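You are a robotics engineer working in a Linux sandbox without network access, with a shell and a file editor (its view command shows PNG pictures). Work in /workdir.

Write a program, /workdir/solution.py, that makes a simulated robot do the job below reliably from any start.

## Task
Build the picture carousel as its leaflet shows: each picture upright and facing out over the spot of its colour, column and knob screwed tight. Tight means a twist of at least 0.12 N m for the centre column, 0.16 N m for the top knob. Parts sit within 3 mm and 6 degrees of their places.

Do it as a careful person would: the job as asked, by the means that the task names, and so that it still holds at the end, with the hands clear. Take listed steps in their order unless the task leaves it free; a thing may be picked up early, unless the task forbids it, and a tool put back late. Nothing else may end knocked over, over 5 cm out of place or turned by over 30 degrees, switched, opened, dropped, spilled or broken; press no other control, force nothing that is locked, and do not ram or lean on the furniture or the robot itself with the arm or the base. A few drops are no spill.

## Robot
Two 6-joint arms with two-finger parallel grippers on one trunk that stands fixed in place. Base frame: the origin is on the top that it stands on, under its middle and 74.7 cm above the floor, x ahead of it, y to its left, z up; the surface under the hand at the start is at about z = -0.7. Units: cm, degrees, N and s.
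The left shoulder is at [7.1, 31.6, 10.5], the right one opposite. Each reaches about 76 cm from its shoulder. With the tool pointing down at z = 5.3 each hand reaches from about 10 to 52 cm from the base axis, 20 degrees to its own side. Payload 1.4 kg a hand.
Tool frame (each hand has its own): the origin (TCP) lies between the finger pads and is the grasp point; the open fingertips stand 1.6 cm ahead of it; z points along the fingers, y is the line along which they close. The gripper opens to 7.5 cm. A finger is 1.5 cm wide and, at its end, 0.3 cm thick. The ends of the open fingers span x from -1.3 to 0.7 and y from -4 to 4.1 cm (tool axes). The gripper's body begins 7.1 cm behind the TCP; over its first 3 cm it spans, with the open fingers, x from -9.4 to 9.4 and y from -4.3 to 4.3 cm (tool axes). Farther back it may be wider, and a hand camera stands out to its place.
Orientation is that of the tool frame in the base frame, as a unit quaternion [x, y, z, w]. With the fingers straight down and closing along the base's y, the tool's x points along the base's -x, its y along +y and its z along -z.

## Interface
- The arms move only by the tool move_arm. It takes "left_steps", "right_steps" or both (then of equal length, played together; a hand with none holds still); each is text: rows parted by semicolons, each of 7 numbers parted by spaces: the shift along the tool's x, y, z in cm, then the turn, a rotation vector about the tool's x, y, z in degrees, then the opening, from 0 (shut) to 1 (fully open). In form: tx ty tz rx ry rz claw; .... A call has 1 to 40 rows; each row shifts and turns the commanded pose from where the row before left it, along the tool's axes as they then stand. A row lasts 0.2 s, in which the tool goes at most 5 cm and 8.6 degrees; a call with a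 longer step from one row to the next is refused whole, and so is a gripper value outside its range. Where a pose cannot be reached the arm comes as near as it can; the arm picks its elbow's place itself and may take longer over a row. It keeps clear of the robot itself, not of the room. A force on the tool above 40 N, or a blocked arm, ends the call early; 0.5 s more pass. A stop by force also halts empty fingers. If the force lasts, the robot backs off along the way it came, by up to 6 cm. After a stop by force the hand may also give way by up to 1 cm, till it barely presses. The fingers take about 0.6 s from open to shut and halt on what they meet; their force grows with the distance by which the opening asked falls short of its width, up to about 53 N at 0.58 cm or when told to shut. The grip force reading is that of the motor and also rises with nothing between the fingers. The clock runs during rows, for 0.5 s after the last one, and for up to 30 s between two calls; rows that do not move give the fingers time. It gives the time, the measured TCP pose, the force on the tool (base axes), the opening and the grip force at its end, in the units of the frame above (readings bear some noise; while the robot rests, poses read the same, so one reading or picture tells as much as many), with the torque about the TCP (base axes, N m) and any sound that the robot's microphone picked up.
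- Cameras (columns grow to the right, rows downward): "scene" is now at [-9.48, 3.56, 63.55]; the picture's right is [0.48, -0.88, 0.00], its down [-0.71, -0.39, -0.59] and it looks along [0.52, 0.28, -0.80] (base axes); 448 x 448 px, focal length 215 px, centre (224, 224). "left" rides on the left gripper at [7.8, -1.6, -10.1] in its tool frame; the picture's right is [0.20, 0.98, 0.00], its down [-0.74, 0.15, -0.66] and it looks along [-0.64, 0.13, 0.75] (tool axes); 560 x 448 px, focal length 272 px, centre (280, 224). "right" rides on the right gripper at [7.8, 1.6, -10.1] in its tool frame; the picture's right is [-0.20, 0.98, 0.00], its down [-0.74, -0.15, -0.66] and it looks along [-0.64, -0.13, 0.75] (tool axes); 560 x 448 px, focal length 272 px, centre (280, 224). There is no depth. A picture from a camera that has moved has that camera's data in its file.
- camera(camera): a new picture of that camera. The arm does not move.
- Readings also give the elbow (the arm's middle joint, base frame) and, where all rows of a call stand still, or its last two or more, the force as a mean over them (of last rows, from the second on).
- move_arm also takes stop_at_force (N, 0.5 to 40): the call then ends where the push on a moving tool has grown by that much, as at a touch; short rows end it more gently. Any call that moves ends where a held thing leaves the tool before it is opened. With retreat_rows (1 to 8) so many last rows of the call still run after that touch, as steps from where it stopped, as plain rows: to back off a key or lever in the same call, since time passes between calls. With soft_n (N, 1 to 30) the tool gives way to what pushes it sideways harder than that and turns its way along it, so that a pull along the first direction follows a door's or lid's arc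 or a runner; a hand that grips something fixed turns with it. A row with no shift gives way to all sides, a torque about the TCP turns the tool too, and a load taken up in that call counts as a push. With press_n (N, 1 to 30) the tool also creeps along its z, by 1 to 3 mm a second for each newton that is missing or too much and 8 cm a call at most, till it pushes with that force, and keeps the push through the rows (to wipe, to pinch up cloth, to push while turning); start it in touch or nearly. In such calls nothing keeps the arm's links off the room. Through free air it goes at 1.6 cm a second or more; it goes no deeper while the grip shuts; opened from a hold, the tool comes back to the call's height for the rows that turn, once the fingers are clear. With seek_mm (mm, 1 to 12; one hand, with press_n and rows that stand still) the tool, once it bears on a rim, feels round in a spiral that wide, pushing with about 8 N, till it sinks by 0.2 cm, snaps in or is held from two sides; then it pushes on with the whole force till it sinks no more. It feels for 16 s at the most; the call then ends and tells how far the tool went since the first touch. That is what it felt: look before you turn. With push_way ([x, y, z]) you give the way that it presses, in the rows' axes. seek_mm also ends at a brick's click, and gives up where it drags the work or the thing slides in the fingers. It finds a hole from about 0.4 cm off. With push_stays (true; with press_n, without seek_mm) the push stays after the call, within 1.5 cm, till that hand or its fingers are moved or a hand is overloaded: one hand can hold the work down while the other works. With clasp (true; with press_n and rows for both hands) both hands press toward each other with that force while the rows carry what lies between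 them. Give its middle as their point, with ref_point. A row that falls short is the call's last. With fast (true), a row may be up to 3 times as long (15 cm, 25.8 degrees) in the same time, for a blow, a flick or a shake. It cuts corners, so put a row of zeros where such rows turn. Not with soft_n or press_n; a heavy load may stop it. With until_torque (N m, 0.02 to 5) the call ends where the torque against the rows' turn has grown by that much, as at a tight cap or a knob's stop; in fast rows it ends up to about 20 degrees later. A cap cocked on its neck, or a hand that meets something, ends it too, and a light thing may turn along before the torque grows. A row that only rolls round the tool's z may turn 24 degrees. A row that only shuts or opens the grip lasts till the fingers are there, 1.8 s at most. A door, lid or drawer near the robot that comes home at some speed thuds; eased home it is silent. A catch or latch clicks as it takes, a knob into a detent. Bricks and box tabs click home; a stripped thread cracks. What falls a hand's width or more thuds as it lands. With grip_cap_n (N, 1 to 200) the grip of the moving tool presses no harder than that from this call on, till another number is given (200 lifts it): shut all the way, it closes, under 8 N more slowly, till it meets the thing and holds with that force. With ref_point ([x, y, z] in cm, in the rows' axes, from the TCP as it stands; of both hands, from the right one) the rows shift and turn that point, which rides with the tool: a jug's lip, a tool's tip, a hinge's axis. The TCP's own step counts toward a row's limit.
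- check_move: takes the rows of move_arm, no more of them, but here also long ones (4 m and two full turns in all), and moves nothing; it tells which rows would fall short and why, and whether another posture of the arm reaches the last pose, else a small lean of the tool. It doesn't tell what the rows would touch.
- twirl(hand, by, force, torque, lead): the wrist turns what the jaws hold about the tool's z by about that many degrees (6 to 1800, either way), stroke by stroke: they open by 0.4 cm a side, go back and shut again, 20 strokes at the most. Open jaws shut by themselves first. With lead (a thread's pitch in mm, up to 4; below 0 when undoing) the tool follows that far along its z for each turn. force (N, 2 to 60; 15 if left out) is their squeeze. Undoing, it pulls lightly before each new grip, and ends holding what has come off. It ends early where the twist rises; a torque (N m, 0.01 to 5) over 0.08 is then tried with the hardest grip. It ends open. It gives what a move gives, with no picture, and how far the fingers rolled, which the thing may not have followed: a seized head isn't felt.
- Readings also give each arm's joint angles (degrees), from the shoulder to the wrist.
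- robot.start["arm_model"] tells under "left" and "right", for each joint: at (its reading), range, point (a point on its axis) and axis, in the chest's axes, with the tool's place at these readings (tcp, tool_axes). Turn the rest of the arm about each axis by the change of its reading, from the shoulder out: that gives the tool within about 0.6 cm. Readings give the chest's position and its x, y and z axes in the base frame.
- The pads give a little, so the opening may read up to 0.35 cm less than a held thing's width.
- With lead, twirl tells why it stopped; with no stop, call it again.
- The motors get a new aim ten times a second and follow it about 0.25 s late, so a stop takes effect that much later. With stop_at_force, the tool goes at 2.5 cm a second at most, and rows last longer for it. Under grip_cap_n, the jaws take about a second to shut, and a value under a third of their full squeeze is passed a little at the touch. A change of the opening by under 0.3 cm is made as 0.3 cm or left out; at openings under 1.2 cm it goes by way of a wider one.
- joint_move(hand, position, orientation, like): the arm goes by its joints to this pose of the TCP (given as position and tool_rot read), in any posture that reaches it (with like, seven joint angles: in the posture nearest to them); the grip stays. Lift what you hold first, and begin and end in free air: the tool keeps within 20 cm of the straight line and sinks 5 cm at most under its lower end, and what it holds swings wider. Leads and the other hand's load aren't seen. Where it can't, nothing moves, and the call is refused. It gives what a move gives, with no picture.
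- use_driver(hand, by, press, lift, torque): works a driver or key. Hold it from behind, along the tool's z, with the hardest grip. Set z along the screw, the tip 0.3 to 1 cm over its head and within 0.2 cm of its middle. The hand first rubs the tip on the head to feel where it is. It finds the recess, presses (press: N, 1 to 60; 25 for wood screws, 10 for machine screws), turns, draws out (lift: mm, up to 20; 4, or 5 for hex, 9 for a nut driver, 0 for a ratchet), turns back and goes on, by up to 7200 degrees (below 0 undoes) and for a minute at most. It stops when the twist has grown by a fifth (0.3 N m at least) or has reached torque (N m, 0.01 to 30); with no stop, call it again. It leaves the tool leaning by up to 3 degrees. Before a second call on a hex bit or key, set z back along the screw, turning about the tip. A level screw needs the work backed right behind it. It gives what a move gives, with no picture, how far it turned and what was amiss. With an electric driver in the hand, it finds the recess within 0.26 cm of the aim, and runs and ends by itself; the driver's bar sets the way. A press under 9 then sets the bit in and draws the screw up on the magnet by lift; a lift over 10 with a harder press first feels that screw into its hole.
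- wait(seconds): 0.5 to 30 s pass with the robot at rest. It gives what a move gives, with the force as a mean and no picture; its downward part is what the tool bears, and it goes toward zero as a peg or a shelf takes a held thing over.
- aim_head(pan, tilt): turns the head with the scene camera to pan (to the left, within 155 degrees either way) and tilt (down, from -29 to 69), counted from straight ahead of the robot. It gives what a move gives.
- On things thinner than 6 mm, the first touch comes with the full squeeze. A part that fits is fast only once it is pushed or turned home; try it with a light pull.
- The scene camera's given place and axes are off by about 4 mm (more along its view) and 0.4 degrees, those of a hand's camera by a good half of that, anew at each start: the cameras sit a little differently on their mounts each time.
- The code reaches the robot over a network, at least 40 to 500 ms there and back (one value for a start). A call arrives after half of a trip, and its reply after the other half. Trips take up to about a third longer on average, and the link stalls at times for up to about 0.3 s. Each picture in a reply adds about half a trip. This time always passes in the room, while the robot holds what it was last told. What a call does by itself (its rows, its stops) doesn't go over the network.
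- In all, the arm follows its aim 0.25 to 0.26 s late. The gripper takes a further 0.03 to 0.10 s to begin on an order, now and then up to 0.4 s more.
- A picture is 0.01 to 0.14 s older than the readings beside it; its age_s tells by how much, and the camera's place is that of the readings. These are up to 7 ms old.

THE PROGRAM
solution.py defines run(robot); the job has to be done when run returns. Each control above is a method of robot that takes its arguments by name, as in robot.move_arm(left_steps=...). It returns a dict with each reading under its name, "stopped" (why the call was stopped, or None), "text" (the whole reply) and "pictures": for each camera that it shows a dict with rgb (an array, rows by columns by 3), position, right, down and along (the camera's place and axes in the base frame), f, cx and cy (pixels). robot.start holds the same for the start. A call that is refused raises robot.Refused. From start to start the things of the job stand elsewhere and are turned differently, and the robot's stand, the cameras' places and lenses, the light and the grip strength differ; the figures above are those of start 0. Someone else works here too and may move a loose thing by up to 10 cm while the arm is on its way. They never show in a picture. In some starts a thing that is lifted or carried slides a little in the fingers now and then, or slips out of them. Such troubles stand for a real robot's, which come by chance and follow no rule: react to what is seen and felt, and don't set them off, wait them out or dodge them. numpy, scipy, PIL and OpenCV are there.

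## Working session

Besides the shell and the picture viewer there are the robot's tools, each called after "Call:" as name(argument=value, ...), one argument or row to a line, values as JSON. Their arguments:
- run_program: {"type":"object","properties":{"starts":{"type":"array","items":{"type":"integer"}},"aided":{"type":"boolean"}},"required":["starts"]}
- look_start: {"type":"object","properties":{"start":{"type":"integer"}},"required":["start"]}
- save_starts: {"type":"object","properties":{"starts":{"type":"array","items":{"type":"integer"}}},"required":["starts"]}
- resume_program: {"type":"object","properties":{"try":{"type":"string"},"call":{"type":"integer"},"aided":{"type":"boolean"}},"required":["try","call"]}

Start 0 reads:
time: 0.0
left_position: [23.03, 61.23, 10.45]
left_tool_rot: [-0.011, 1.0, -0.001, -0.006]
left_contact_force: [-0.5, -0.8, -0.7]
left_torque: [0.04, -0.01, 0.0]
left_finger_gap: 7.5
left_grip_force: 0.0
left_joint angles: [-55.4, 24.5, 0.0, 79.5, 76.5, 90.5, -54.1]
left_elbow: [13.3, 40.58, 34.51]
right_position: [39.83, -29.36, 12.06]
right_tool_rot: [0.005, 1.0, 0.006, -0.01]
right_contact_force: [-0.1, -0.2, -0.1]
right_torque: [-0.01, 0.04, 0.0]
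right_finger_gap: 7.5
right_grip_force: 0.1
right_joint angles: [0.6, 25.9, 0.0, 73.9, 81.3, 89.3, 1.1]
right_elbow: [19.51, -29.9, 34.32]
chest position: [0.0, 0.01, 10.5]
chest axes: [[1.0, 0.0, 0.0], [0.0, 1.0, 0.0], [0.0, 0.0, 1.0]]
head pan, tilt: [28.6, 53.5]
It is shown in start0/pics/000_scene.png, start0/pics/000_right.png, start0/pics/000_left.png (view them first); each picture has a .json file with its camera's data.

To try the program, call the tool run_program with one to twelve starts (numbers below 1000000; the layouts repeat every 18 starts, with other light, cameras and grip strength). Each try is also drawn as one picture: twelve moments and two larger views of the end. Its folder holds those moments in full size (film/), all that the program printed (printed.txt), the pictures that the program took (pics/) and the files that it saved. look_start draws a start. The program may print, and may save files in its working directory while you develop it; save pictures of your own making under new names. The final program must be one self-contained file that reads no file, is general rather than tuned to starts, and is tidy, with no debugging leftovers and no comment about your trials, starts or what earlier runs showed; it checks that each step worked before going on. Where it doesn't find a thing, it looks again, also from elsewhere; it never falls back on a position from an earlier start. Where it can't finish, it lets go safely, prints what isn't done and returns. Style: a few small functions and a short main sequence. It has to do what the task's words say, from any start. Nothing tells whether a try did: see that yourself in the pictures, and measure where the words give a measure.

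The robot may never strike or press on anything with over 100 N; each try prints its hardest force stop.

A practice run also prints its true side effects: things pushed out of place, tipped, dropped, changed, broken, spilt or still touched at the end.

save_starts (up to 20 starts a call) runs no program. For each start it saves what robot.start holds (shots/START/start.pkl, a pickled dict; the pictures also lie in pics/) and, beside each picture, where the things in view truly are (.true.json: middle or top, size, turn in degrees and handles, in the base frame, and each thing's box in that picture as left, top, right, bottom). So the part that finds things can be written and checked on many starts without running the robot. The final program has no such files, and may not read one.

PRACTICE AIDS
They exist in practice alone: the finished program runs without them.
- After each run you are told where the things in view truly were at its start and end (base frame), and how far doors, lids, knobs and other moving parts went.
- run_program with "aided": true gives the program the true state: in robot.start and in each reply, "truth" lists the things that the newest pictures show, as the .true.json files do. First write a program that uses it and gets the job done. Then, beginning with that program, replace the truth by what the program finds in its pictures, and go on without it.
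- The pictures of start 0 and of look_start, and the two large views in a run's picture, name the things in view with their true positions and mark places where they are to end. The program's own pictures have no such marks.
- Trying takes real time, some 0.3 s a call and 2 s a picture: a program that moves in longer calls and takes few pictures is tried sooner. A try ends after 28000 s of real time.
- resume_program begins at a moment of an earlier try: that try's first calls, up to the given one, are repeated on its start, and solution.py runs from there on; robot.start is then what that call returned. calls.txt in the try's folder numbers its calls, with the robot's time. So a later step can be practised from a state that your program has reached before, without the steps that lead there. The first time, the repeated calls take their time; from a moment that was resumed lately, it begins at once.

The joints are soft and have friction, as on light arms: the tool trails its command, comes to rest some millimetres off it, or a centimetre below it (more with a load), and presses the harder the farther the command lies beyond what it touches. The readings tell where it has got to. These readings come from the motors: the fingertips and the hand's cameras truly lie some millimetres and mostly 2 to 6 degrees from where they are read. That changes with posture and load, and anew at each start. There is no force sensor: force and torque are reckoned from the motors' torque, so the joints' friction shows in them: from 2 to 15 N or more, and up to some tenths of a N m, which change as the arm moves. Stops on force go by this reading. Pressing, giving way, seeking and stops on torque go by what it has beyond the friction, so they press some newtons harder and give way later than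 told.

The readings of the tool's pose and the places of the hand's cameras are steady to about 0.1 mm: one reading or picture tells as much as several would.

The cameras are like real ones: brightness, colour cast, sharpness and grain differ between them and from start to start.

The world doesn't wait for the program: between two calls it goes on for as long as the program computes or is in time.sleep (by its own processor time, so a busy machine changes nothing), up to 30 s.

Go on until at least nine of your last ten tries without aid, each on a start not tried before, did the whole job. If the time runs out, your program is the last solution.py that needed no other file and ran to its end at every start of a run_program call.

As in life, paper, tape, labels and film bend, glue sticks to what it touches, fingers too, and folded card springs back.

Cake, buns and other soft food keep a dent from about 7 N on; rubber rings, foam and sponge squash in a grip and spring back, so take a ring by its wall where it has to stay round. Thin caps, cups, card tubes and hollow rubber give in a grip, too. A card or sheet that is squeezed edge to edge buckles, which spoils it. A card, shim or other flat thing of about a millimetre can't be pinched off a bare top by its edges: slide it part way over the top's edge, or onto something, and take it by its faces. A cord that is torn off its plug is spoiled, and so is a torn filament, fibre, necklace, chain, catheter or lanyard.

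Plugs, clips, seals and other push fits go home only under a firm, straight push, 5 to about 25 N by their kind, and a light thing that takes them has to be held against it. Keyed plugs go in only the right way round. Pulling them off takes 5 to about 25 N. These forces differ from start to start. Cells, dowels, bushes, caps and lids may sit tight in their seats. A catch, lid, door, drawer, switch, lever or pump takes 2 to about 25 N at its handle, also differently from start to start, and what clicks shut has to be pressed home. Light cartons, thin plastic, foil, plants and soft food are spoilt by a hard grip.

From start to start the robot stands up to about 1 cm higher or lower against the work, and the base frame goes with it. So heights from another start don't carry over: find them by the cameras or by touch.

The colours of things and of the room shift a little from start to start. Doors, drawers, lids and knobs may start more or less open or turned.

```bash
cd /workdir && ls -laR . | head -50 && cat start0/pics/*.json; nproc; free -g; python3 -c "import cv2, scipy, numpy; print(cv2.__version__, scipy.__version__, numpy.__version__)"
```

```text
.:
total 16
drwxr-xr-x  4 agent agent 4096 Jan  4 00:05 .
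drwxr-xr-x 22 root  root  4096 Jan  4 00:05 ..
drwxr-xr-x  2 agent agent 4096 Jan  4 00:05 pics
drwxr-xr-x  3 agent agent 4096 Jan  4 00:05 start0

./pics:
total 8
drwxr-xr-x 2 agent agent 4096 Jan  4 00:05 .
drwxr-xr-x 4 agent agent 4096 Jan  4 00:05 ..

./start0:
total 12
drwxr-xr-x 3 agent agent 4096 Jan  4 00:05 .
drwxr-xr-x 4 agent agent 4096 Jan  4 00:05 ..
drwxr-xr-x 2 agent agent 4096 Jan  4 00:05 pics

./start0/pics:
total 956
drwxr-xr-x 2 agent agent   4096 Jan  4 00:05 .
drwxr-xr-x 3 agent agent   4096 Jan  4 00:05 ..
-rw-r--r-- 1 agent agent    192 Jan  1  1970 000_left.json
-rw-r--r-- 1 agent agent 302398 Jan  1  1970 000_left.png
-rw-r--r-- 1 agent agent    194 Jan  1  1970 000_right.json
-rw-r--r-- 1 agent agent 340999 Jan  1  1970 000_right.png
-rw-r--r-- 1 agent agent    192 Jan  1  1970 000_scene.json
-rw-r--r-- 1 agent agent 307211 Jan  1  1970 000_scene.png
{"position": [15.41, 59.53, 20.64], "right": [-0.2245, 0.9745, 0.001], "down": [0.7432, 0.1706, 0.647], "along": [0.6303, 0.146, -0.7625], "f": 272.0, "cx": 280.0, "cy": 224.0, "age_s": 0.032}{"position": [32.18, -27.79, 22.25], "right": [0.2108, 0.9775, 0.0069], "down": [0.75, -0.1663, 0.6402], "along": [0.627, -0.1298, -0.7681], "f": 272.0, "cx": 280.0, "cy": 224.0, "age_s": 0.037}{"position": [-9.48, 3.56, 63.55], "right": [0.479, -0.8778, 0.0], "down": [-0.706, -0.3852, -0.5943], "along": [0.5217, 0.2847, -0.8042], "f": 215.3, "cx": 224.0, "cy": 224.0, "age_s": 0.013}2
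               total        used        free      shared  buff/cache   available
Mem:               3           0           3           0           0           3
Swap:              0           0           0
4.12.0 1.16.1 2.3.5
```

View /workdir/start0/pics/000_scene.png

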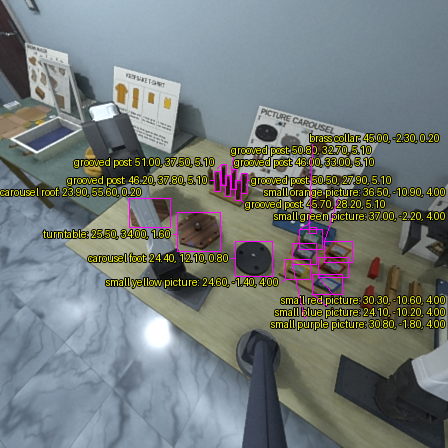

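View /workdir/start0/pics/000_right.png

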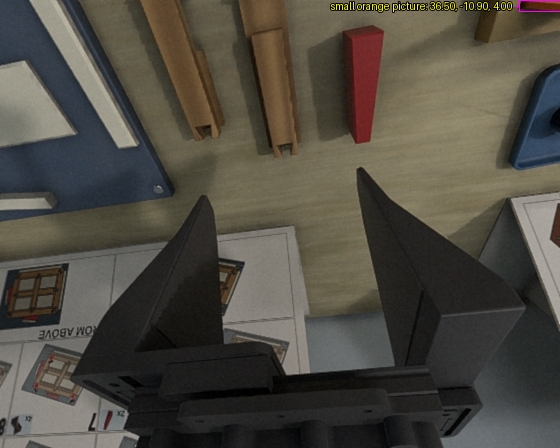

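View /workdir/start0/pics/000_left.png

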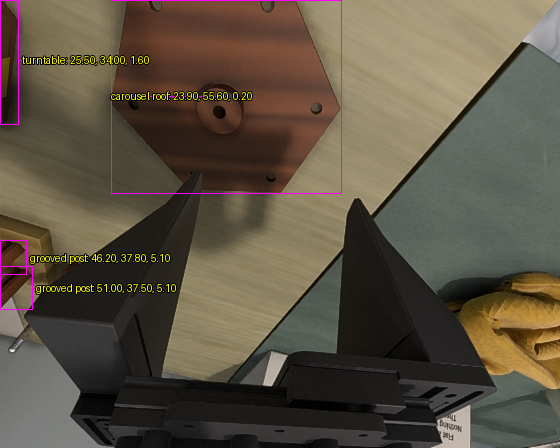

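Call:
save_starts(
  starts=[0,1,2,3,4,5,6,7,8,9,10,11,12,13,14,15,16,17],
)

```text
shots/0: start.pkl, pics/000_scene.true.json, pics/000_right.true.json, pics/000_left.true.json
shots/1: start.pkl, pics/000_scene.true.json, pics/000_right.true.json, pics/000_left.true.json
shots/2: start.pkl, pics/000_scene.true.json, pics/000_right.true.json, pics/000_left.true.json
shots/3: start.pkl, pics/000_scene.true.json, pics/000_right.true.json, pics/000_left.true.json
shots/4: start.pkl, pics/000_scene.true.json, pics/000_right.true.json, pics/000_left.true.json
shots/5: start.pkl, pics/000_scene.true.json, pics/000_right.true.json, pics/000_left.true.json
shots/6: start.pkl, pics/000_scene.true.json, pics/000_right.true.json, pics/000_left.true.json
shots/7: start.pkl, pics/000_scene.true.json, pics/000_right.true.json, pics/000_left.true.json
shots/8: start.pkl, pics/000_scene.true.json, pics/000_right.true.json, pics/000_left.true.json
shots/9: start.pkl, pics/000_scene.true.json, pics/000_right.true.json, pics/000_left.true.json
shots/10: start.pkl, pics/000_scene.true.json, pics/000_right.true.json, pics/000_left.true.json
shots/11: start.pkl, pics/000_scene.true.json, pics/000_right.true.json, pics/000_left.true.json
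start 12: the simulator could not run this start; take another
shots/13: start.pkl, pics/000_scene.true.json, pics/000_right.true.json, pics/000_left.true.json
shots/14: start.pkl, pics/000_scene.true.json, pics/000_right.true.json, pics/000_left.true.json
start 15: the simulator could not run this start; take another
shots/16: start.pkl, pics/000_scene.true.json, pics/000_right.true.json, pics/000_left.true.json
shots/17: start.pkl, pics/000_scene.true.json, pics/000_right.true.json, pics/000_left.true.json
```

Call:
look_start(
  start=1,
)

```text
time: 0.0
left_position: [22.6, 50.47, 11.28]
left_tool_rot: [-0.009, 1.0, 0.0, -0.006]
left_contact_force: [-0.1, 0.1, -0.7]
left_torque: [0.03, 0.03, -0.01]
left_finger_gap: 7.5
left_grip_force: 0.1
left_joint angles: [-44.1, 5.2, 0.0, 102.0, 73.3, 90.5, -43.1]
left_elbow: [9.21, 33.1, 36.79]
right_position: [39.85, -29.39, 12.13]
right_tool_rot: [0.003, 1.0, 0.007, -0.01]
right_contact_force: [-0.3, 0.6, 0.1]
right_torque: [0.01, -0.02, -0.01]
right_finger_gap: 7.5
right_grip_force: 0.1
right_joint angles: [0.5, 25.9, 0.0, 73.7, 81.4, 89.2, 0.9]
right_elbow: [19.5, -29.89, 34.18]
chest position: [0.02, -0.0, 10.51]
chest axes: [[1.0, 0.0, 0.0], [0.0, 1.0, 0.0], [0.0, 0.0, 1.0]]
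head pan, tilt: [18.0, 54.2]
pictures: runs/002_start1/pics/000_scene.png, runs/002_start1/pics/000_right.png, runs/002_start1/pics/000_left.png
```

```bash
cd /workdir; ls shots/0/pics; cat shots/0/pics/000_scene.true.json; echo; python3 -c "
import pickle
d=pickle.load(open('shots/0/start.pkl','rb'))
for k,v in d.items():
    if k!='pictures': print(k, repr(v))
for k,v in d['pictures'].items():
    print(k, {a:(b if a!='rgb' else b.shape) for a,b in v.items()})
"
```

```text
000_left.json
000_left.png
000_left.true.json
000_right.json
000_right.png
000_right.true.json
000_scene.json
000_scene.png
000_scene.true.json
{"time_s": 0.0, "things": [{"name": "carousel foot", "centre": [24.4, 12.1, 0.8], "size": [12.0, 12.0, 3.0], "yaw": 128.0, "tilt": 0, "foot_top_z": [-0.7, 2.3], "box": [235, 241, 272, 276]}, {"name": "turntable", "centre": [25.5, 34.0, 1.6], "size": [16.6, 14.4, 4.5], "yaw": -18.0, "tilt": 0, "foot_top_z": [-0.7, 3.8], "box": [177, 212, 220, 251]}, {"name": "grooved post", "centre": [46.2, 37.8, 5.1], "size": [1.9, 2.2, 10.4], "yaw": -63.0, "tilt": 0, "foot_top_z": [-0.1, 10.3], "box": [214, 171, 220, 191]}, {"name": "grooved post", "centre": [46.0, 33.0, 5.1], "size": [1.9, 2.2, 10.4], "yaw": -63.0, "tilt": 0, "foot_top_z": [-0.1, 10.3], "box": [225, 175, 230, 196]}, {"name": "grooved post", "centre": [45.7, 28.2, 5.1], "size": [1.9, 2.2, 10.4], "yaw": -63.0, "tilt": 0, "foot_top_z": [-0.1, 10.3], "box": [235, 180, 241, 200]}, {"name": "grooved post", "centre": [51.0, 37.5, 5.1], "size": [1.9, 2.2, 10.4], "yaw": -63.0, "tilt": 0, "foot_top_z": [-0.1, 10.3], "box": [221, 164, 226, 185]}, {"name": "grooved post", "centre": [50.8, 32.7, 5.1], "size": [1.9, 2.2, 10.4], "yaw": -63.0, "tilt": 0, "foot_top_z": [-0.1, 10.3], "box": [231, 169, 236, 189]}, {"name":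 "grooved post", "centre": [50.5, 27.9, 5.1], "size": [1.9, 2.2, 10.4], "yaw": -63.0, "tilt": 0, "foot_top_z": [-0.1, 10.3], "box": [241, 173, 247, 193]}, {"name": "small red picture", "centre": [30.3, -10.6, 4.0], "size": [5.6, 0.3, 8.6], "yaw": -93.0, "tilt": 0, "foot_top_z": [-0.3, 8.3], "box": [318, 257, 348, 277]}, {"name": "small yellow picture", "centre": [24.6, -1.4, 4.0], "size": [5.6, 0.3, 8.6], "yaw": -93.0, "tilt": 0, "foot_top_z": [-0.3, 8.3], "box": [285, 259, 310, 279]}, {"name": "small green picture", "centre": [37.0, -2.2, 4.0], "size": [5.6, 0.3, 8.6], "yaw": -93.0, "tilt": 0, "foot_top_z": [-0.3, 8.3], "box": [299, 229, 322, 249]}, {"name": "small blue picture", "centre": [24.1, -10.2, 4.0], "size": [5.6, 0.3, 8.6], "yaw": -93.0, "tilt": 0, "foot_top_z": [-0.3, 8.3], "box": [312, 274, 342, 294]}, {"name": "small orange picture", "centre": [36.5, -10.9, 4.0], "size": [5.6, 0.3, 8.6], "yaw": -93.0, "tilt": 0, "foot_top_z": [-0.3, 8.3], "box": [324, 241, 352, 262]}, {"name": "small purple picture", "centre": [30.8, -1.8, 4.0], "size": [5.6, 0.3, 8.6], "yaw": -93.0, "tilt": 0, "foot_top_z": [-0.3, 8.3], "box": [292, 243, 316, 264]}, {"name": "carousel roof", "centre": [23.9, 55.6, 0.2], "size": [16.6, 14.4, 1.8], "yaw": -70.0, "tilt": 0, "foot_top_z": [-0.7, 1.1], "box": [129, 198, 170, 227]}, {"name": "brass collar", "centre": [45.0, -2.3, 0.2], "size": [2.2, 2.2, 0.9], "yaw": 91.0, "tilt": 0, "foot_top_z": [-0.3, 0.6], "box": [309, 227, 316, 233]}]}
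stopped None
text 'time: 0.0\nleft_position: [23.03, 61.23, 10.45]\nleft_tool_rot: [-0.011, 1.0, -0.001, -0.006]\nleft_contact_force: [-0.5, -0.8, -0.7]\nleft_torque: [0.04, -0.01, 0.0]\nleft_finger_gap: 7.5\nleft_grip_force: 0.0\nleft_joint angles: [-55.4, 24.5, 0.0, 79.5, 76.5, 90.5, -54.1]\nleft_elbow: [13.3, 40.58, 34.51]\nright_position: [39.83, -29.36, 12.06]\nright_tool_rot: [0.005, 1.0, 0.006, -0.01]\nright_contact_force: [-0.1, -0.2, -0.1]\nright_torque: [-0.01, 0.04, 0.0]\nright_finger_gap: 7.5\nright_grip_force: 0.1\nright_joint angles: [0.6, 25.9, 0.0, 73.9, 81.3, 89.3, 1.1]\nright_elbow: [19.51, -29.9, 34.32]\nchest position: [0.0, 0.01, 10.5]\nchest axes: [[1.0, 0.0, 0.0], [0.0, 1.0, 0.0], [0.0, 0.0, 1.0]]\nhead pan, tilt: [28.6, 53.5]'
time 0.0
left_position [23.03, 61.23, 10.45]
left_tool_rot [-0.011, 1.0, -0.001, -0.006]
left_contact_force [-0.5, -0.8, -0.7]
left_torque [0.04, -0.01, 0.0]
left_finger_gap 7.5
left_grip_force 0.0
left_joint angles [-55.4, 24.5, 0.0, 79.5, 76.5, 90.5, -54.1]
left_elbow [13.3, 40.58, 34.51]
right_position [39.83, -29.36, 12.06]
right_tool_rot [0.005, 1.0, 0.006, -0.01]
right_contact_force [-0.1, -0.2, -0.1]
right_torque [-0.01, 0.04, 0.0]
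right_finger_gap 7.5
right_grip_force 0.1
right_joint angles [0.6, 25.9, 0.0, 73.9, 81.3, 89.3, 1.1]
right_elbow [19.51, -29.9, 34.32]
chest position [0.0, 0.01, 10.5]
chest axes [[1.0, 0.0, 0.0], [0.0, 1.0, 0.0], [0.0, 0.0, 1.0]]
head pan, tilt [28.6, 53.5]
arm_model {'left': {'at': [-55.39, 24.46, 0.0, 79.53, 76.45, 90.53, -54.12], 'range': [[-148.0, 173.0], [-88.0, 118.0], [0.0, 0.0], [2.0, 175.0], [-88.0, 88.0], [2.0, 178.0], [-118.0, 118.0]], 'point': [[6.0, 30.0, -4.09], [7.14, 31.64, 0.0], [7.14, 31.64, 0.0], [13.35, 40.64, 24.03], [27.67, 61.4, 23.93], [29.88, 64.61, 16.5], [27.59, 61.35, 13.0]], 'axis': [[0.0, 0.0, -1.0], [-0.8231, 0.5679, 0.0], [0.0, 0.0, 0.0], [-0.8231, 0.5679, 0.0], [-0.8231, 0.5679, 0.0], [0.5679, 0.8231, -0.0079], [0.0122, 0.0012, 0.9999]], 'slides': [False, False, False, False, False, False, False], 'tcp': [23.04, 61.24, -0.05], 'tool_axes': [[-0.9997, -0.0221, 0.0122], [-0.0221, 0.9998, -0.0009], [-0.0122, -0.0012, -0.9999]]}, 'right': {'at': [0.58, 25.9, 0.0, 73.89, 81.33, 89.29, 1.05], 'range': [[-148.0, 173.0], [-88.0, 118.0], [0.0, 0.0], [2.0, 175.0], [-88.0, 88.0], [2.0, 178.0], [-118.0, 118.0]], 'point': [[6.0, -30.0, -4.09], [8.0, -29.98, 0.0], [8.0, -29.98, 0.0], [19.53, -29.86, 23.75], [44.69, -29.61, 25.5], [48.5, -29.57, 18.03], [44.48, -29.57, 14.57]], 'axis': [[0.0, 0.0, 1.0], [-0.0101, 1.0, 0.0], [0.0, 0.0, 0.0], [-0.0101, 1.0, 0.0], [-0.0101, 1.0, 0.0], [-0.9998, -0.0101, 0.0194], [-0.0195, 0.0122, -0.9997]], 'slides': [False, False, False, False, False, False, False], 'tcp': [39.83, -29.37, 1.56], 'tool_axes': [[-0.9998, 0.0083, 0.0196], [0.0085, 0.9999, 0.0121], [-0.0195, 0.0122, -0.9997]]}}
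scene {'position': array([-9.48,  3.56, 63.55]), 'right': array([ 0.479 , -0.8778,  0.    ]), 'down': array([-0.706 , -0.3852, -0.5943]), 'along': array([ 0.5217,  0.2847, -0.8042]), 'f': 215.3, 'cx': 224.0, 'cy': 224.0, 'age_s': 0.013, 'rgb': (448, 448, 3)}
right {'position': array([ 32.18, -27.79,  22.25]), 'right': array([0.2108, 0.9775, 0.0069]), 'down': array([ 0.75  , -0.1663,  0.6402]), 'along': array([ 0.627 , -0.1298, -0.7681]), 'f': 272.0, 'cx': 280.0, 'cy': 224.0, 'age_s': 0.037, 'rgb': (448, 560, 3)}
left {'position': array([15.41, 59.53, 20.64]), 'right': array([-0.2245,  0.9745,  0.001 ]), 'down': array([0.7432, 0.1706, 0.647 ]), 'along': array([ 0.6303,  0.146 , -0.7625]), 'f': 272.0, 'cx': 280.0, 'cy': 224.0, 'age_s': 0.032, 'rgb': (448, 560, 3)}
```

View /workdir/runs/002_start1/pics/000_scene.png

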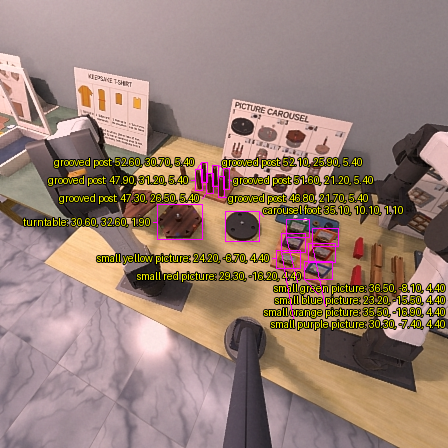

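```bash
cd /workdir && mkdir -p v && cat > tab.py <<'E'
import json,glob,pickle,os
import numpy as np, cv2
ims=[]
for s in range(18):
    if not os.path.exists(f'shots/{s}/start.pkl'): continue
    d=pickle.load(open(f'shots/{s}/start.pkl','rb'))
    T={}
    for c in ['scene','left','right']:
        for t in json.load(open(f'shots/{s}/pics/000_{c}.true.json'))['things']:
            T[(t['name'],tuple(t.get('centre',t.get('top'))))]=t
    print('START',s,d['left_position'],d['right_position'],d['head pan, tilt'],d['pictures']['scene']['position'])
    print('  '+'; '.join(f"{k[0].replace('small ','').replace(' picture','').replace('grooved ','').replace('carousel ','')} {k[1]} {t['yaw']:.0f}" for k,t in sorted(T.items())))
    ims.append(d['pictures']['scene']['rgb'])
for i in range(0,len(ims),4):
    g=[cv2.resize(x[60:360,40:440],None,fx=2.4,fy=2.4,interpolation=cv2.INTER_CUBIC) for x in ims[i:i+4]]
    cv2.imwrite(f'v/s{i//4}.png',np.vstack([np.hstack(g[:2]),np.hstack(g[2:])])[:,:,::-1])
E
python3 tab.py
```

```text
START 0 [23.03, 61.23, 10.45] [39.83, -29.36, 12.06] [28.6, 53.5] [-9.48  3.56 63.55]
  brass collar (45.0, -2.3, 0.2) 91; foot (24.4, 12.1, 0.8) 128; roof (23.9, 55.6, 0.2) -70; post (45.7, 28.2, 5.1) -63; post (46.0, 33.0, 5.1) -63; post (46.2, 37.8, 5.1) -63; post (50.5, 27.9, 5.1) -63; post (50.8, 32.7, 5.1) -63; post (51.0, 37.5, 5.1) -63; blue (24.1, -10.2, 4.0) -93; green (37.0, -2.2, 4.0) -93; orange (36.5, -10.9, 4.0) -93; purple (30.8, -1.8, 4.0) -93; red (30.3, -10.6, 4.0) -93; yellow (24.6, -1.4, 4.0) -93; turntable (25.5, 34.0, 1.6) -18
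START 1 [22.6, 50.47, 11.28] [39.85, -29.39, 12.13] [18.0, 54.2] [-9.    2.28 63.46]
  foot (35.1, 10.1, 1.1) -65; post (46.8, 21.7, 5.4) -66; post (47.3, 26.5, 5.4) -66; post (47.9, 31.2, 5.4) -66; post (51.6, 21.2, 5.4) -66; post (52.1, 25.9, 5.4) -66; post (52.6, 30.7, 5.4) -66; nylon glide (44.3, -11.5, 0.6) 85; nylon glide (44.6, -7.9, 0.6) 85; blue (23.2, -15.5, 4.4) -96; green (36.5, -8.1, 4.4) -96; orange (35.5, -16.9, 4.4) -96; purple (30.3, -7.4, 4.4) -96; red (29.3, -16.2, 4.4) -96; yellow (24.2, -6.7, 4.4) -96; turntable (30.6, 32.6, 1.9) -10
START 2 [39.72, 29.27, 11.61] [39.7, -29.27, 12.37] [21.3, 53.9] [-9.11  2.69 63.5 ]
  brass collar (39.0, -7.1, 0.7) 88; foot (23.8, 17.2, 1.3) -122; roof (27.8, 59.2, 0.7) -3; post (38.2, 31.3, 5.6) -63; post (38.5, 36.0, 5.6) -63; post (38.7, 40.8, 5.6) -63; post (43.0, 31.0, 5.6) -63; post (43.3, 35.8, 5.6) -63; post (43.5, 40.6, 5.6) -63; blue (16.6, -7.1, 4.5) -93; green (29.5, 0.9, 4.5) -93; orange (29.0, -7.9, 4.5) -93; purple (23.3, 1.3, 4.5) -93; red (22.8, -7.5, 4.5) -93; yellow (17.1, 1.6, 4.5) -93; turntable (24.8, 35.8, 2.1) -89
START 3 [20.76, 51.55, 11.38] [39.81, -29.33, 12.06] [22.5, 56.5] [-9.42  2.73 63.17]
  foot (18.8, 9.0, 1.3) -30; roof (28.3, 53.7, 0.7) 168; post (43.0, 26.2, 5.6) -61; post (43.2, 31.0, 5.6) -61; post (43.3, 35.8, 5.6) -61; post (47.8, 26.1, 5.6) -61; post (48.0, 30.9, 5.6) -61; post (48.1, 35.7, 5.6) -61; nylon glide (43.5, -7.7, 0.8) 83; blue (22.8, -12.9, 4.5) -91; green (35.4, -4.4, 4.5) -91; orange (35.2, -13.2, 4.5) -91; purple (29.2, -4.3, 4.5) -91; red (29.0, -13.1, 4.5) -91; yellow (23.0, -4.2, 4.5) -91; turntable (30.2, 31.3, 2.1) -95
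START 4 [18.75, 62.96, 10.72] [39.76, -29.42, 12.07] [40.9, 51.2] [-10.22   5.02  63.85]
  brass collar (42.8, 14.3, 0.1) 93; foot (27.7, 29.6, 0.8) 92; roof (14.7, 73.6, 0.2) -101; post (43.8, 46.2, 5.1) -63; post (44.1, 51.0, 5.1) -63; post (44.3, 55.8, 5.1) -63; post (48.6, 45.9, 5.1) -63; post (48.9, 50.7, 5.1) -63; post (49.1, 55.5, 5.1) -63; blue (22.4, 7.7, 4.0) -93; green (35.2, 15.8, 4.0) -93; orange (34.8, 7.0, 4.0) -93; purple (29.1, 16.1, 4.0) -93; red (28.6, 7.4, 4.0) -93; yellow (22.9, 16.5, 4.0) -93; turntable (19.8, 51.2, 1.5) -16
START 5 [39.74, 29.34, 14.05] [39.77, -29.36, 12.61] [13.5, 62.2] [-9.72  1.51 62.5 ]
  foot (25.9, -0.1, 1.1) 10; post (40.1, 22.2, 5.4) -59; post (40.1, 27.0, 5.4) -59; post (40.2, 17.4, 5.4) -59; post (44.9, 22.2, 5.4) -59; post (44.9, 27.0, 5.4) -59; post (45.0, 17.4, 5.4) -59; nylon glide (41.8, -9.7, 0.5) 98; nylon glide (42.3, -13.2, 0.5) 98; blue (21.5, -22.5, 4.3) -89; green (33.8, -13.5, 4.3) -89; orange (33.9, -22.3, 4.3) -89; purple (27.6, -13.6, 4.3) -89; red (27.7, -22.4, 4.3) -89; yellow (21.4, -13.7, 4.3) -89; turntable (22.0, 24.7, 1.8) 19
START 6 [39.77, 29.35, 11.31] [39.82, -29.37, 12.08] [17.6, 56.2] [-9.18  2.17 63.22]
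  foot (38.7, 10.0, 0.9) -147; post (44.5, 22.2, 5.2) -65; post (44.9, 27.0, 5.2) -65; post (45.3, 31.8, 5.2) -65; post (49.3, 21.8, 5.2) -65; post (49.7, 26.6, 5.2) -65; post (50.1, 31.4, 5.2) -65; nylon glide (43.2, -15.2, 0.3) 85; nylon glide (43.5, -11.6, 0.3) 85; nylon glide (43.8, -8.0, 0.3) 85; blue (22.0, -15.7, 4.1) -95; green (35.1, -7.9, 4.1) -95; orange (34.4, -16.7, 4.1) -95; red (28.2, -16.2, 4.1) -95; yellow (22.8, -6.9, 4.1) -95; turntable (22.9, 31.0, 1.6) -166
START 7 [39.83, 29.31, 11.16] [39.77, -29.33, 12.03] [7.7, 49.8] [-8.27  1.05 64.04]
  foot (23.2, -2.4, 1.0) 8; post (43.6, 10.4, 5.3) -67; post (44.2, 15.2, 5.3) -67; post (44.7, 20.0, 5.3) -67; post (48.4, 9.9, 5.3) -67; post (49.0, 14.6, 5.3) -67; post (49.5, 19.4, 5.3) -67; nylon glide (40.1, -17.6, 0.4) 81; nylon glide (40.7, -14.0, 0.4) 81; nylon glide (41.3, -10.5, 0.4) 81; blue (19.9, -26.7, 4.2) -97; green (33.2, -19.4, 4.2) -97; orange (32.2, -28.1, 4.2) -97; red (26.1, -27.4, 4.2) -97; yellow (20.9, -17.9, 4.2) -97; turntable (24.8, 19.0, 1.7) 146
START 8 [39.79, 29.35, 14.47] [39.81, -29.42, 12.16] [15.4, 57.0] [-9.19  1.88 63.11]
  foot (23.1, 11.8, 1.4) 70; roof (25.8, 59.2, 0.8) -65; post (40.0, 25.4, 5.7) -65; post (40.4, 30.2, 5.7) -65; post (40.8, 34.9, 5.7) -65; post (44.7, 25.0, 5.7) -65; post (45.2, 29.7, 5.7) -65; post (45.6, 34.5, 5.7) -65; nylon glide (37.7, -11.0, 0.8) 82; blue (17.4, -12.5, 4.6) -95; green (30.5, -4.7, 4.6) -95; orange (29.7, -13.5, 4.6) -95; purple (24.3, -4.2, 4.6) -95; red (23.6, -13.0, 4.6) -95; yellow (18.1, -3.7, 4.6) -95; turntable (26.2, 34.6, 2.1) -80
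START 9 [39.76, 29.37, 12.37] [30.87, -29.41, 29.17] [28.5, 51.2] [-9.27  3.66 63.86]
  foot (49.2, 28.6, 1.2) 44; post (65.8, 34.2, 5.5) -99; post (68.9, 37.9, 5.5) -99; post (69.5, 31.1, 5.5) -99; post (71.9, 41.6, 5.5) -99; post (72.6, 34.9, 5.5) -99; post (75.6, 38.6, 5.5) -99; nylon glide (46.5, 8.1, 0.7) 44; nylon glide (49.1, 10.6, 0.7) 44; blue (25.8, 15.8, 4.4) -129; green (41.0, 14.8, 4.4) -129; orange (35.4, 8.0, 4.4) -129; purple (36.2, 18.7, 4.4) -129; red (30.6, 11.9, 4.4) -129; yellow (31.4, 22.6, 4.4) -129; turntable (36.5, 43.7, 2.0) 148
START 10 [39.74, 29.29, 11.29] [39.78, -29.4, 12.14] [10.7, 56.0] [-8.94  1.33 63.24]
  foot (19.8, -3.1, 0.8) -66; post (44.6, 12.5, 5.1) -60; post (44.6, 17.3, 5.1) -60; post (44.7, 22.1, 5.1) -60; post (49.4, 12.4, 5.1) -60; post (49.4, 17.2, 5.1) -60; post (49.5, 22.0, 5.1) -60; nylon glide (44.9, -21.9, 0.3) 86; nylon glide (45.1, -18.3, 0.3) 86; nylon glide (45.4, -14.7, 0.3) 86; blue (25.0, -27.0, 4.0) -90; green (37.5, -18.3, 4.0) -90; orange (37.4, -27.1, 4.0) -90; red (31.2, -27.0, 4.0) -90; yellow (25.1, -18.2, 4.0) -90; turntable (29.0, 19.2, 1.6) 13
START 11 [18.75, 63.07, 10.67] [39.78, -29.35, 12.09] [37.4, 54.5] [-10.17   4.45  63.43]
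  foot (33.2, 38.9, 1.1) 100; roof (16.9, 77.5, 0.5) -93; centre column (46.8, 70.1, 4.8) -120; post (41.9, 63.0, 5.4) -58; post (42.1, 58.2, 5.4) -58; post (42.2, 53.4, 5.4) -58; post (46.7, 63.2, 5.4) -58; post (46.9, 58.4, 5.4) -58; post (47.0, 53.6, 5.4) -58; blue (24.4, 13.1, 4.3) -88; green (36.5, 22.4, 4.3) -88; orange (36.8, 13.6, 4.3) -88; purple (30.3, 22.2, 4.3) -88; red (30.6, 13.4, 4.3) -88; yellow (24.1, 21.9, 4.3) -88; turntable (12.8, 53.4, 1.8) 122
START 13 [39.69, 29.38, 11.21] [39.87, -29.35, 12.07] [21.2, 59.4] [-9.66  2.45 62.83]
  foot (28.6, 7.5, 0.8) 36; post (46.6, 21.6, 5.1) -64; post (46.9, 26.4, 5.1) -64; post (47.2, 31.1, 5.1) -64; post (51.4, 21.2, 5.1) -64; post (51.7, 26.0, 5.1) -64; post (52.0, 30.8, 5.1) -64; nylon glide (46.1, -15.7, 0.2) 84; nylon glide (46.5, -12.2, 0.2) 84; nylon glide (46.9, -8.6, 0.2) 84; blue (24.7, -16.6, 4.0) -94; green (37.6, -8.7, 4.0) -94; orange (37.0, -17.5, 4.0) -94; red (30.8, -17.1, 4.0) -94; yellow (25.3, -7.9, 4.0) -94; turntable (29.5, 27.1, 1.5) -96
START 14 [39.75, 29.32, 11.71] [39.62, -29.41, 12.52] [-9.9, 61.8] [-9.58 -1.12 62.55]
  foot (22.2, -20.5, 1.1) -7; post (42.0, 6.1, 5.4) -55; post (42.3, 1.4, 5.4) -55; post (42.7, -3.4, 5.4) -55; post (46.7, 6.5, 5.4) -55; post (47.1, 1.7, 5.4) -55; post (47.5, -3.0, 5.4) -55; nylon glide (46.5, -38.2, 0.6) 86; nylon glide (46.8, -34.6, 0.6) 86; nylon glide (47.1, -31.0, 0.6) 86; green (38.3, -34.7, 4.3) -85; orange (39.0, -43.5, 4.3) -85; purple (32.1, -35.2, 4.3) -85; red (32.9, -44.0, 4.3) -85; yellow (26.0, -35.7, 4.3) -85; turntable (22.1, -0.3, 1.9) -90
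START 16 [39.74, 29.38, 11.23] [39.8, -29.33, 12.08] [12.9, 58.3] [-9.25  1.55 62.96]
  foot (26.0, -6.4, 1.1) 144; post (39.2, 22.5, 5.4) -54; post (39.7, 17.8, 5.4) -54; post (40.2, 13.0, 5.4) -54; post (44.0, 23.0, 5.4) -54; post (44.5, 18.3, 5.4) -54; post (45.0, 13.5, 5.4) -54; nylon glide (42.6, -14.1, 0.6) 105; nylon glide (43.5, -17.6, 0.6) 105; nylon glide (44.4, -21.1, 0.6) 105; blue (25.0, -28.4, 4.3) -84; green (36.5, -18.3, 4.3) -84; orange (37.3, -27.1, 4.3) -84; red (31.2, -27.7, 4.3) -84; yellow (24.1, -19.6, 4.3) -84; turntable (16.8, 14.5, 1.9) 32
START 17 [39.81, 29.32, 11.25] [39.85, -29.35, 12.08] [6.0, 56.3] [-8.89  0.75 63.2 ]
  foot (33.2, -4.3, 1.1) 5; post (43.9, 11.4, 5.4) -61; post (43.9, 16.2, 5.4) -61; post (44.0, 21.0, 5.4) -61; post (48.7, 11.4, 5.4) -61; post (48.7, 16.2, 5.4) -61; post (48.8, 21.0, 5.4) -61; nylon glide (44.6, -18.6, 0.6) 91; nylon glide (44.7, -25.8, 0.6) 91; nylon glide (44.7, -22.2, 0.6) 91; blue (24.0, -27.9, 4.3) -91; green (36.5, -19.2, 4.3) -91; orange (36.3, -28.0, 4.3) -91; red (30.1, -28.0, 4.3) -91; yellow (24.1, -19.1, 4.3) -91; turntable (14.8, 14.6, 1.9) -8
```

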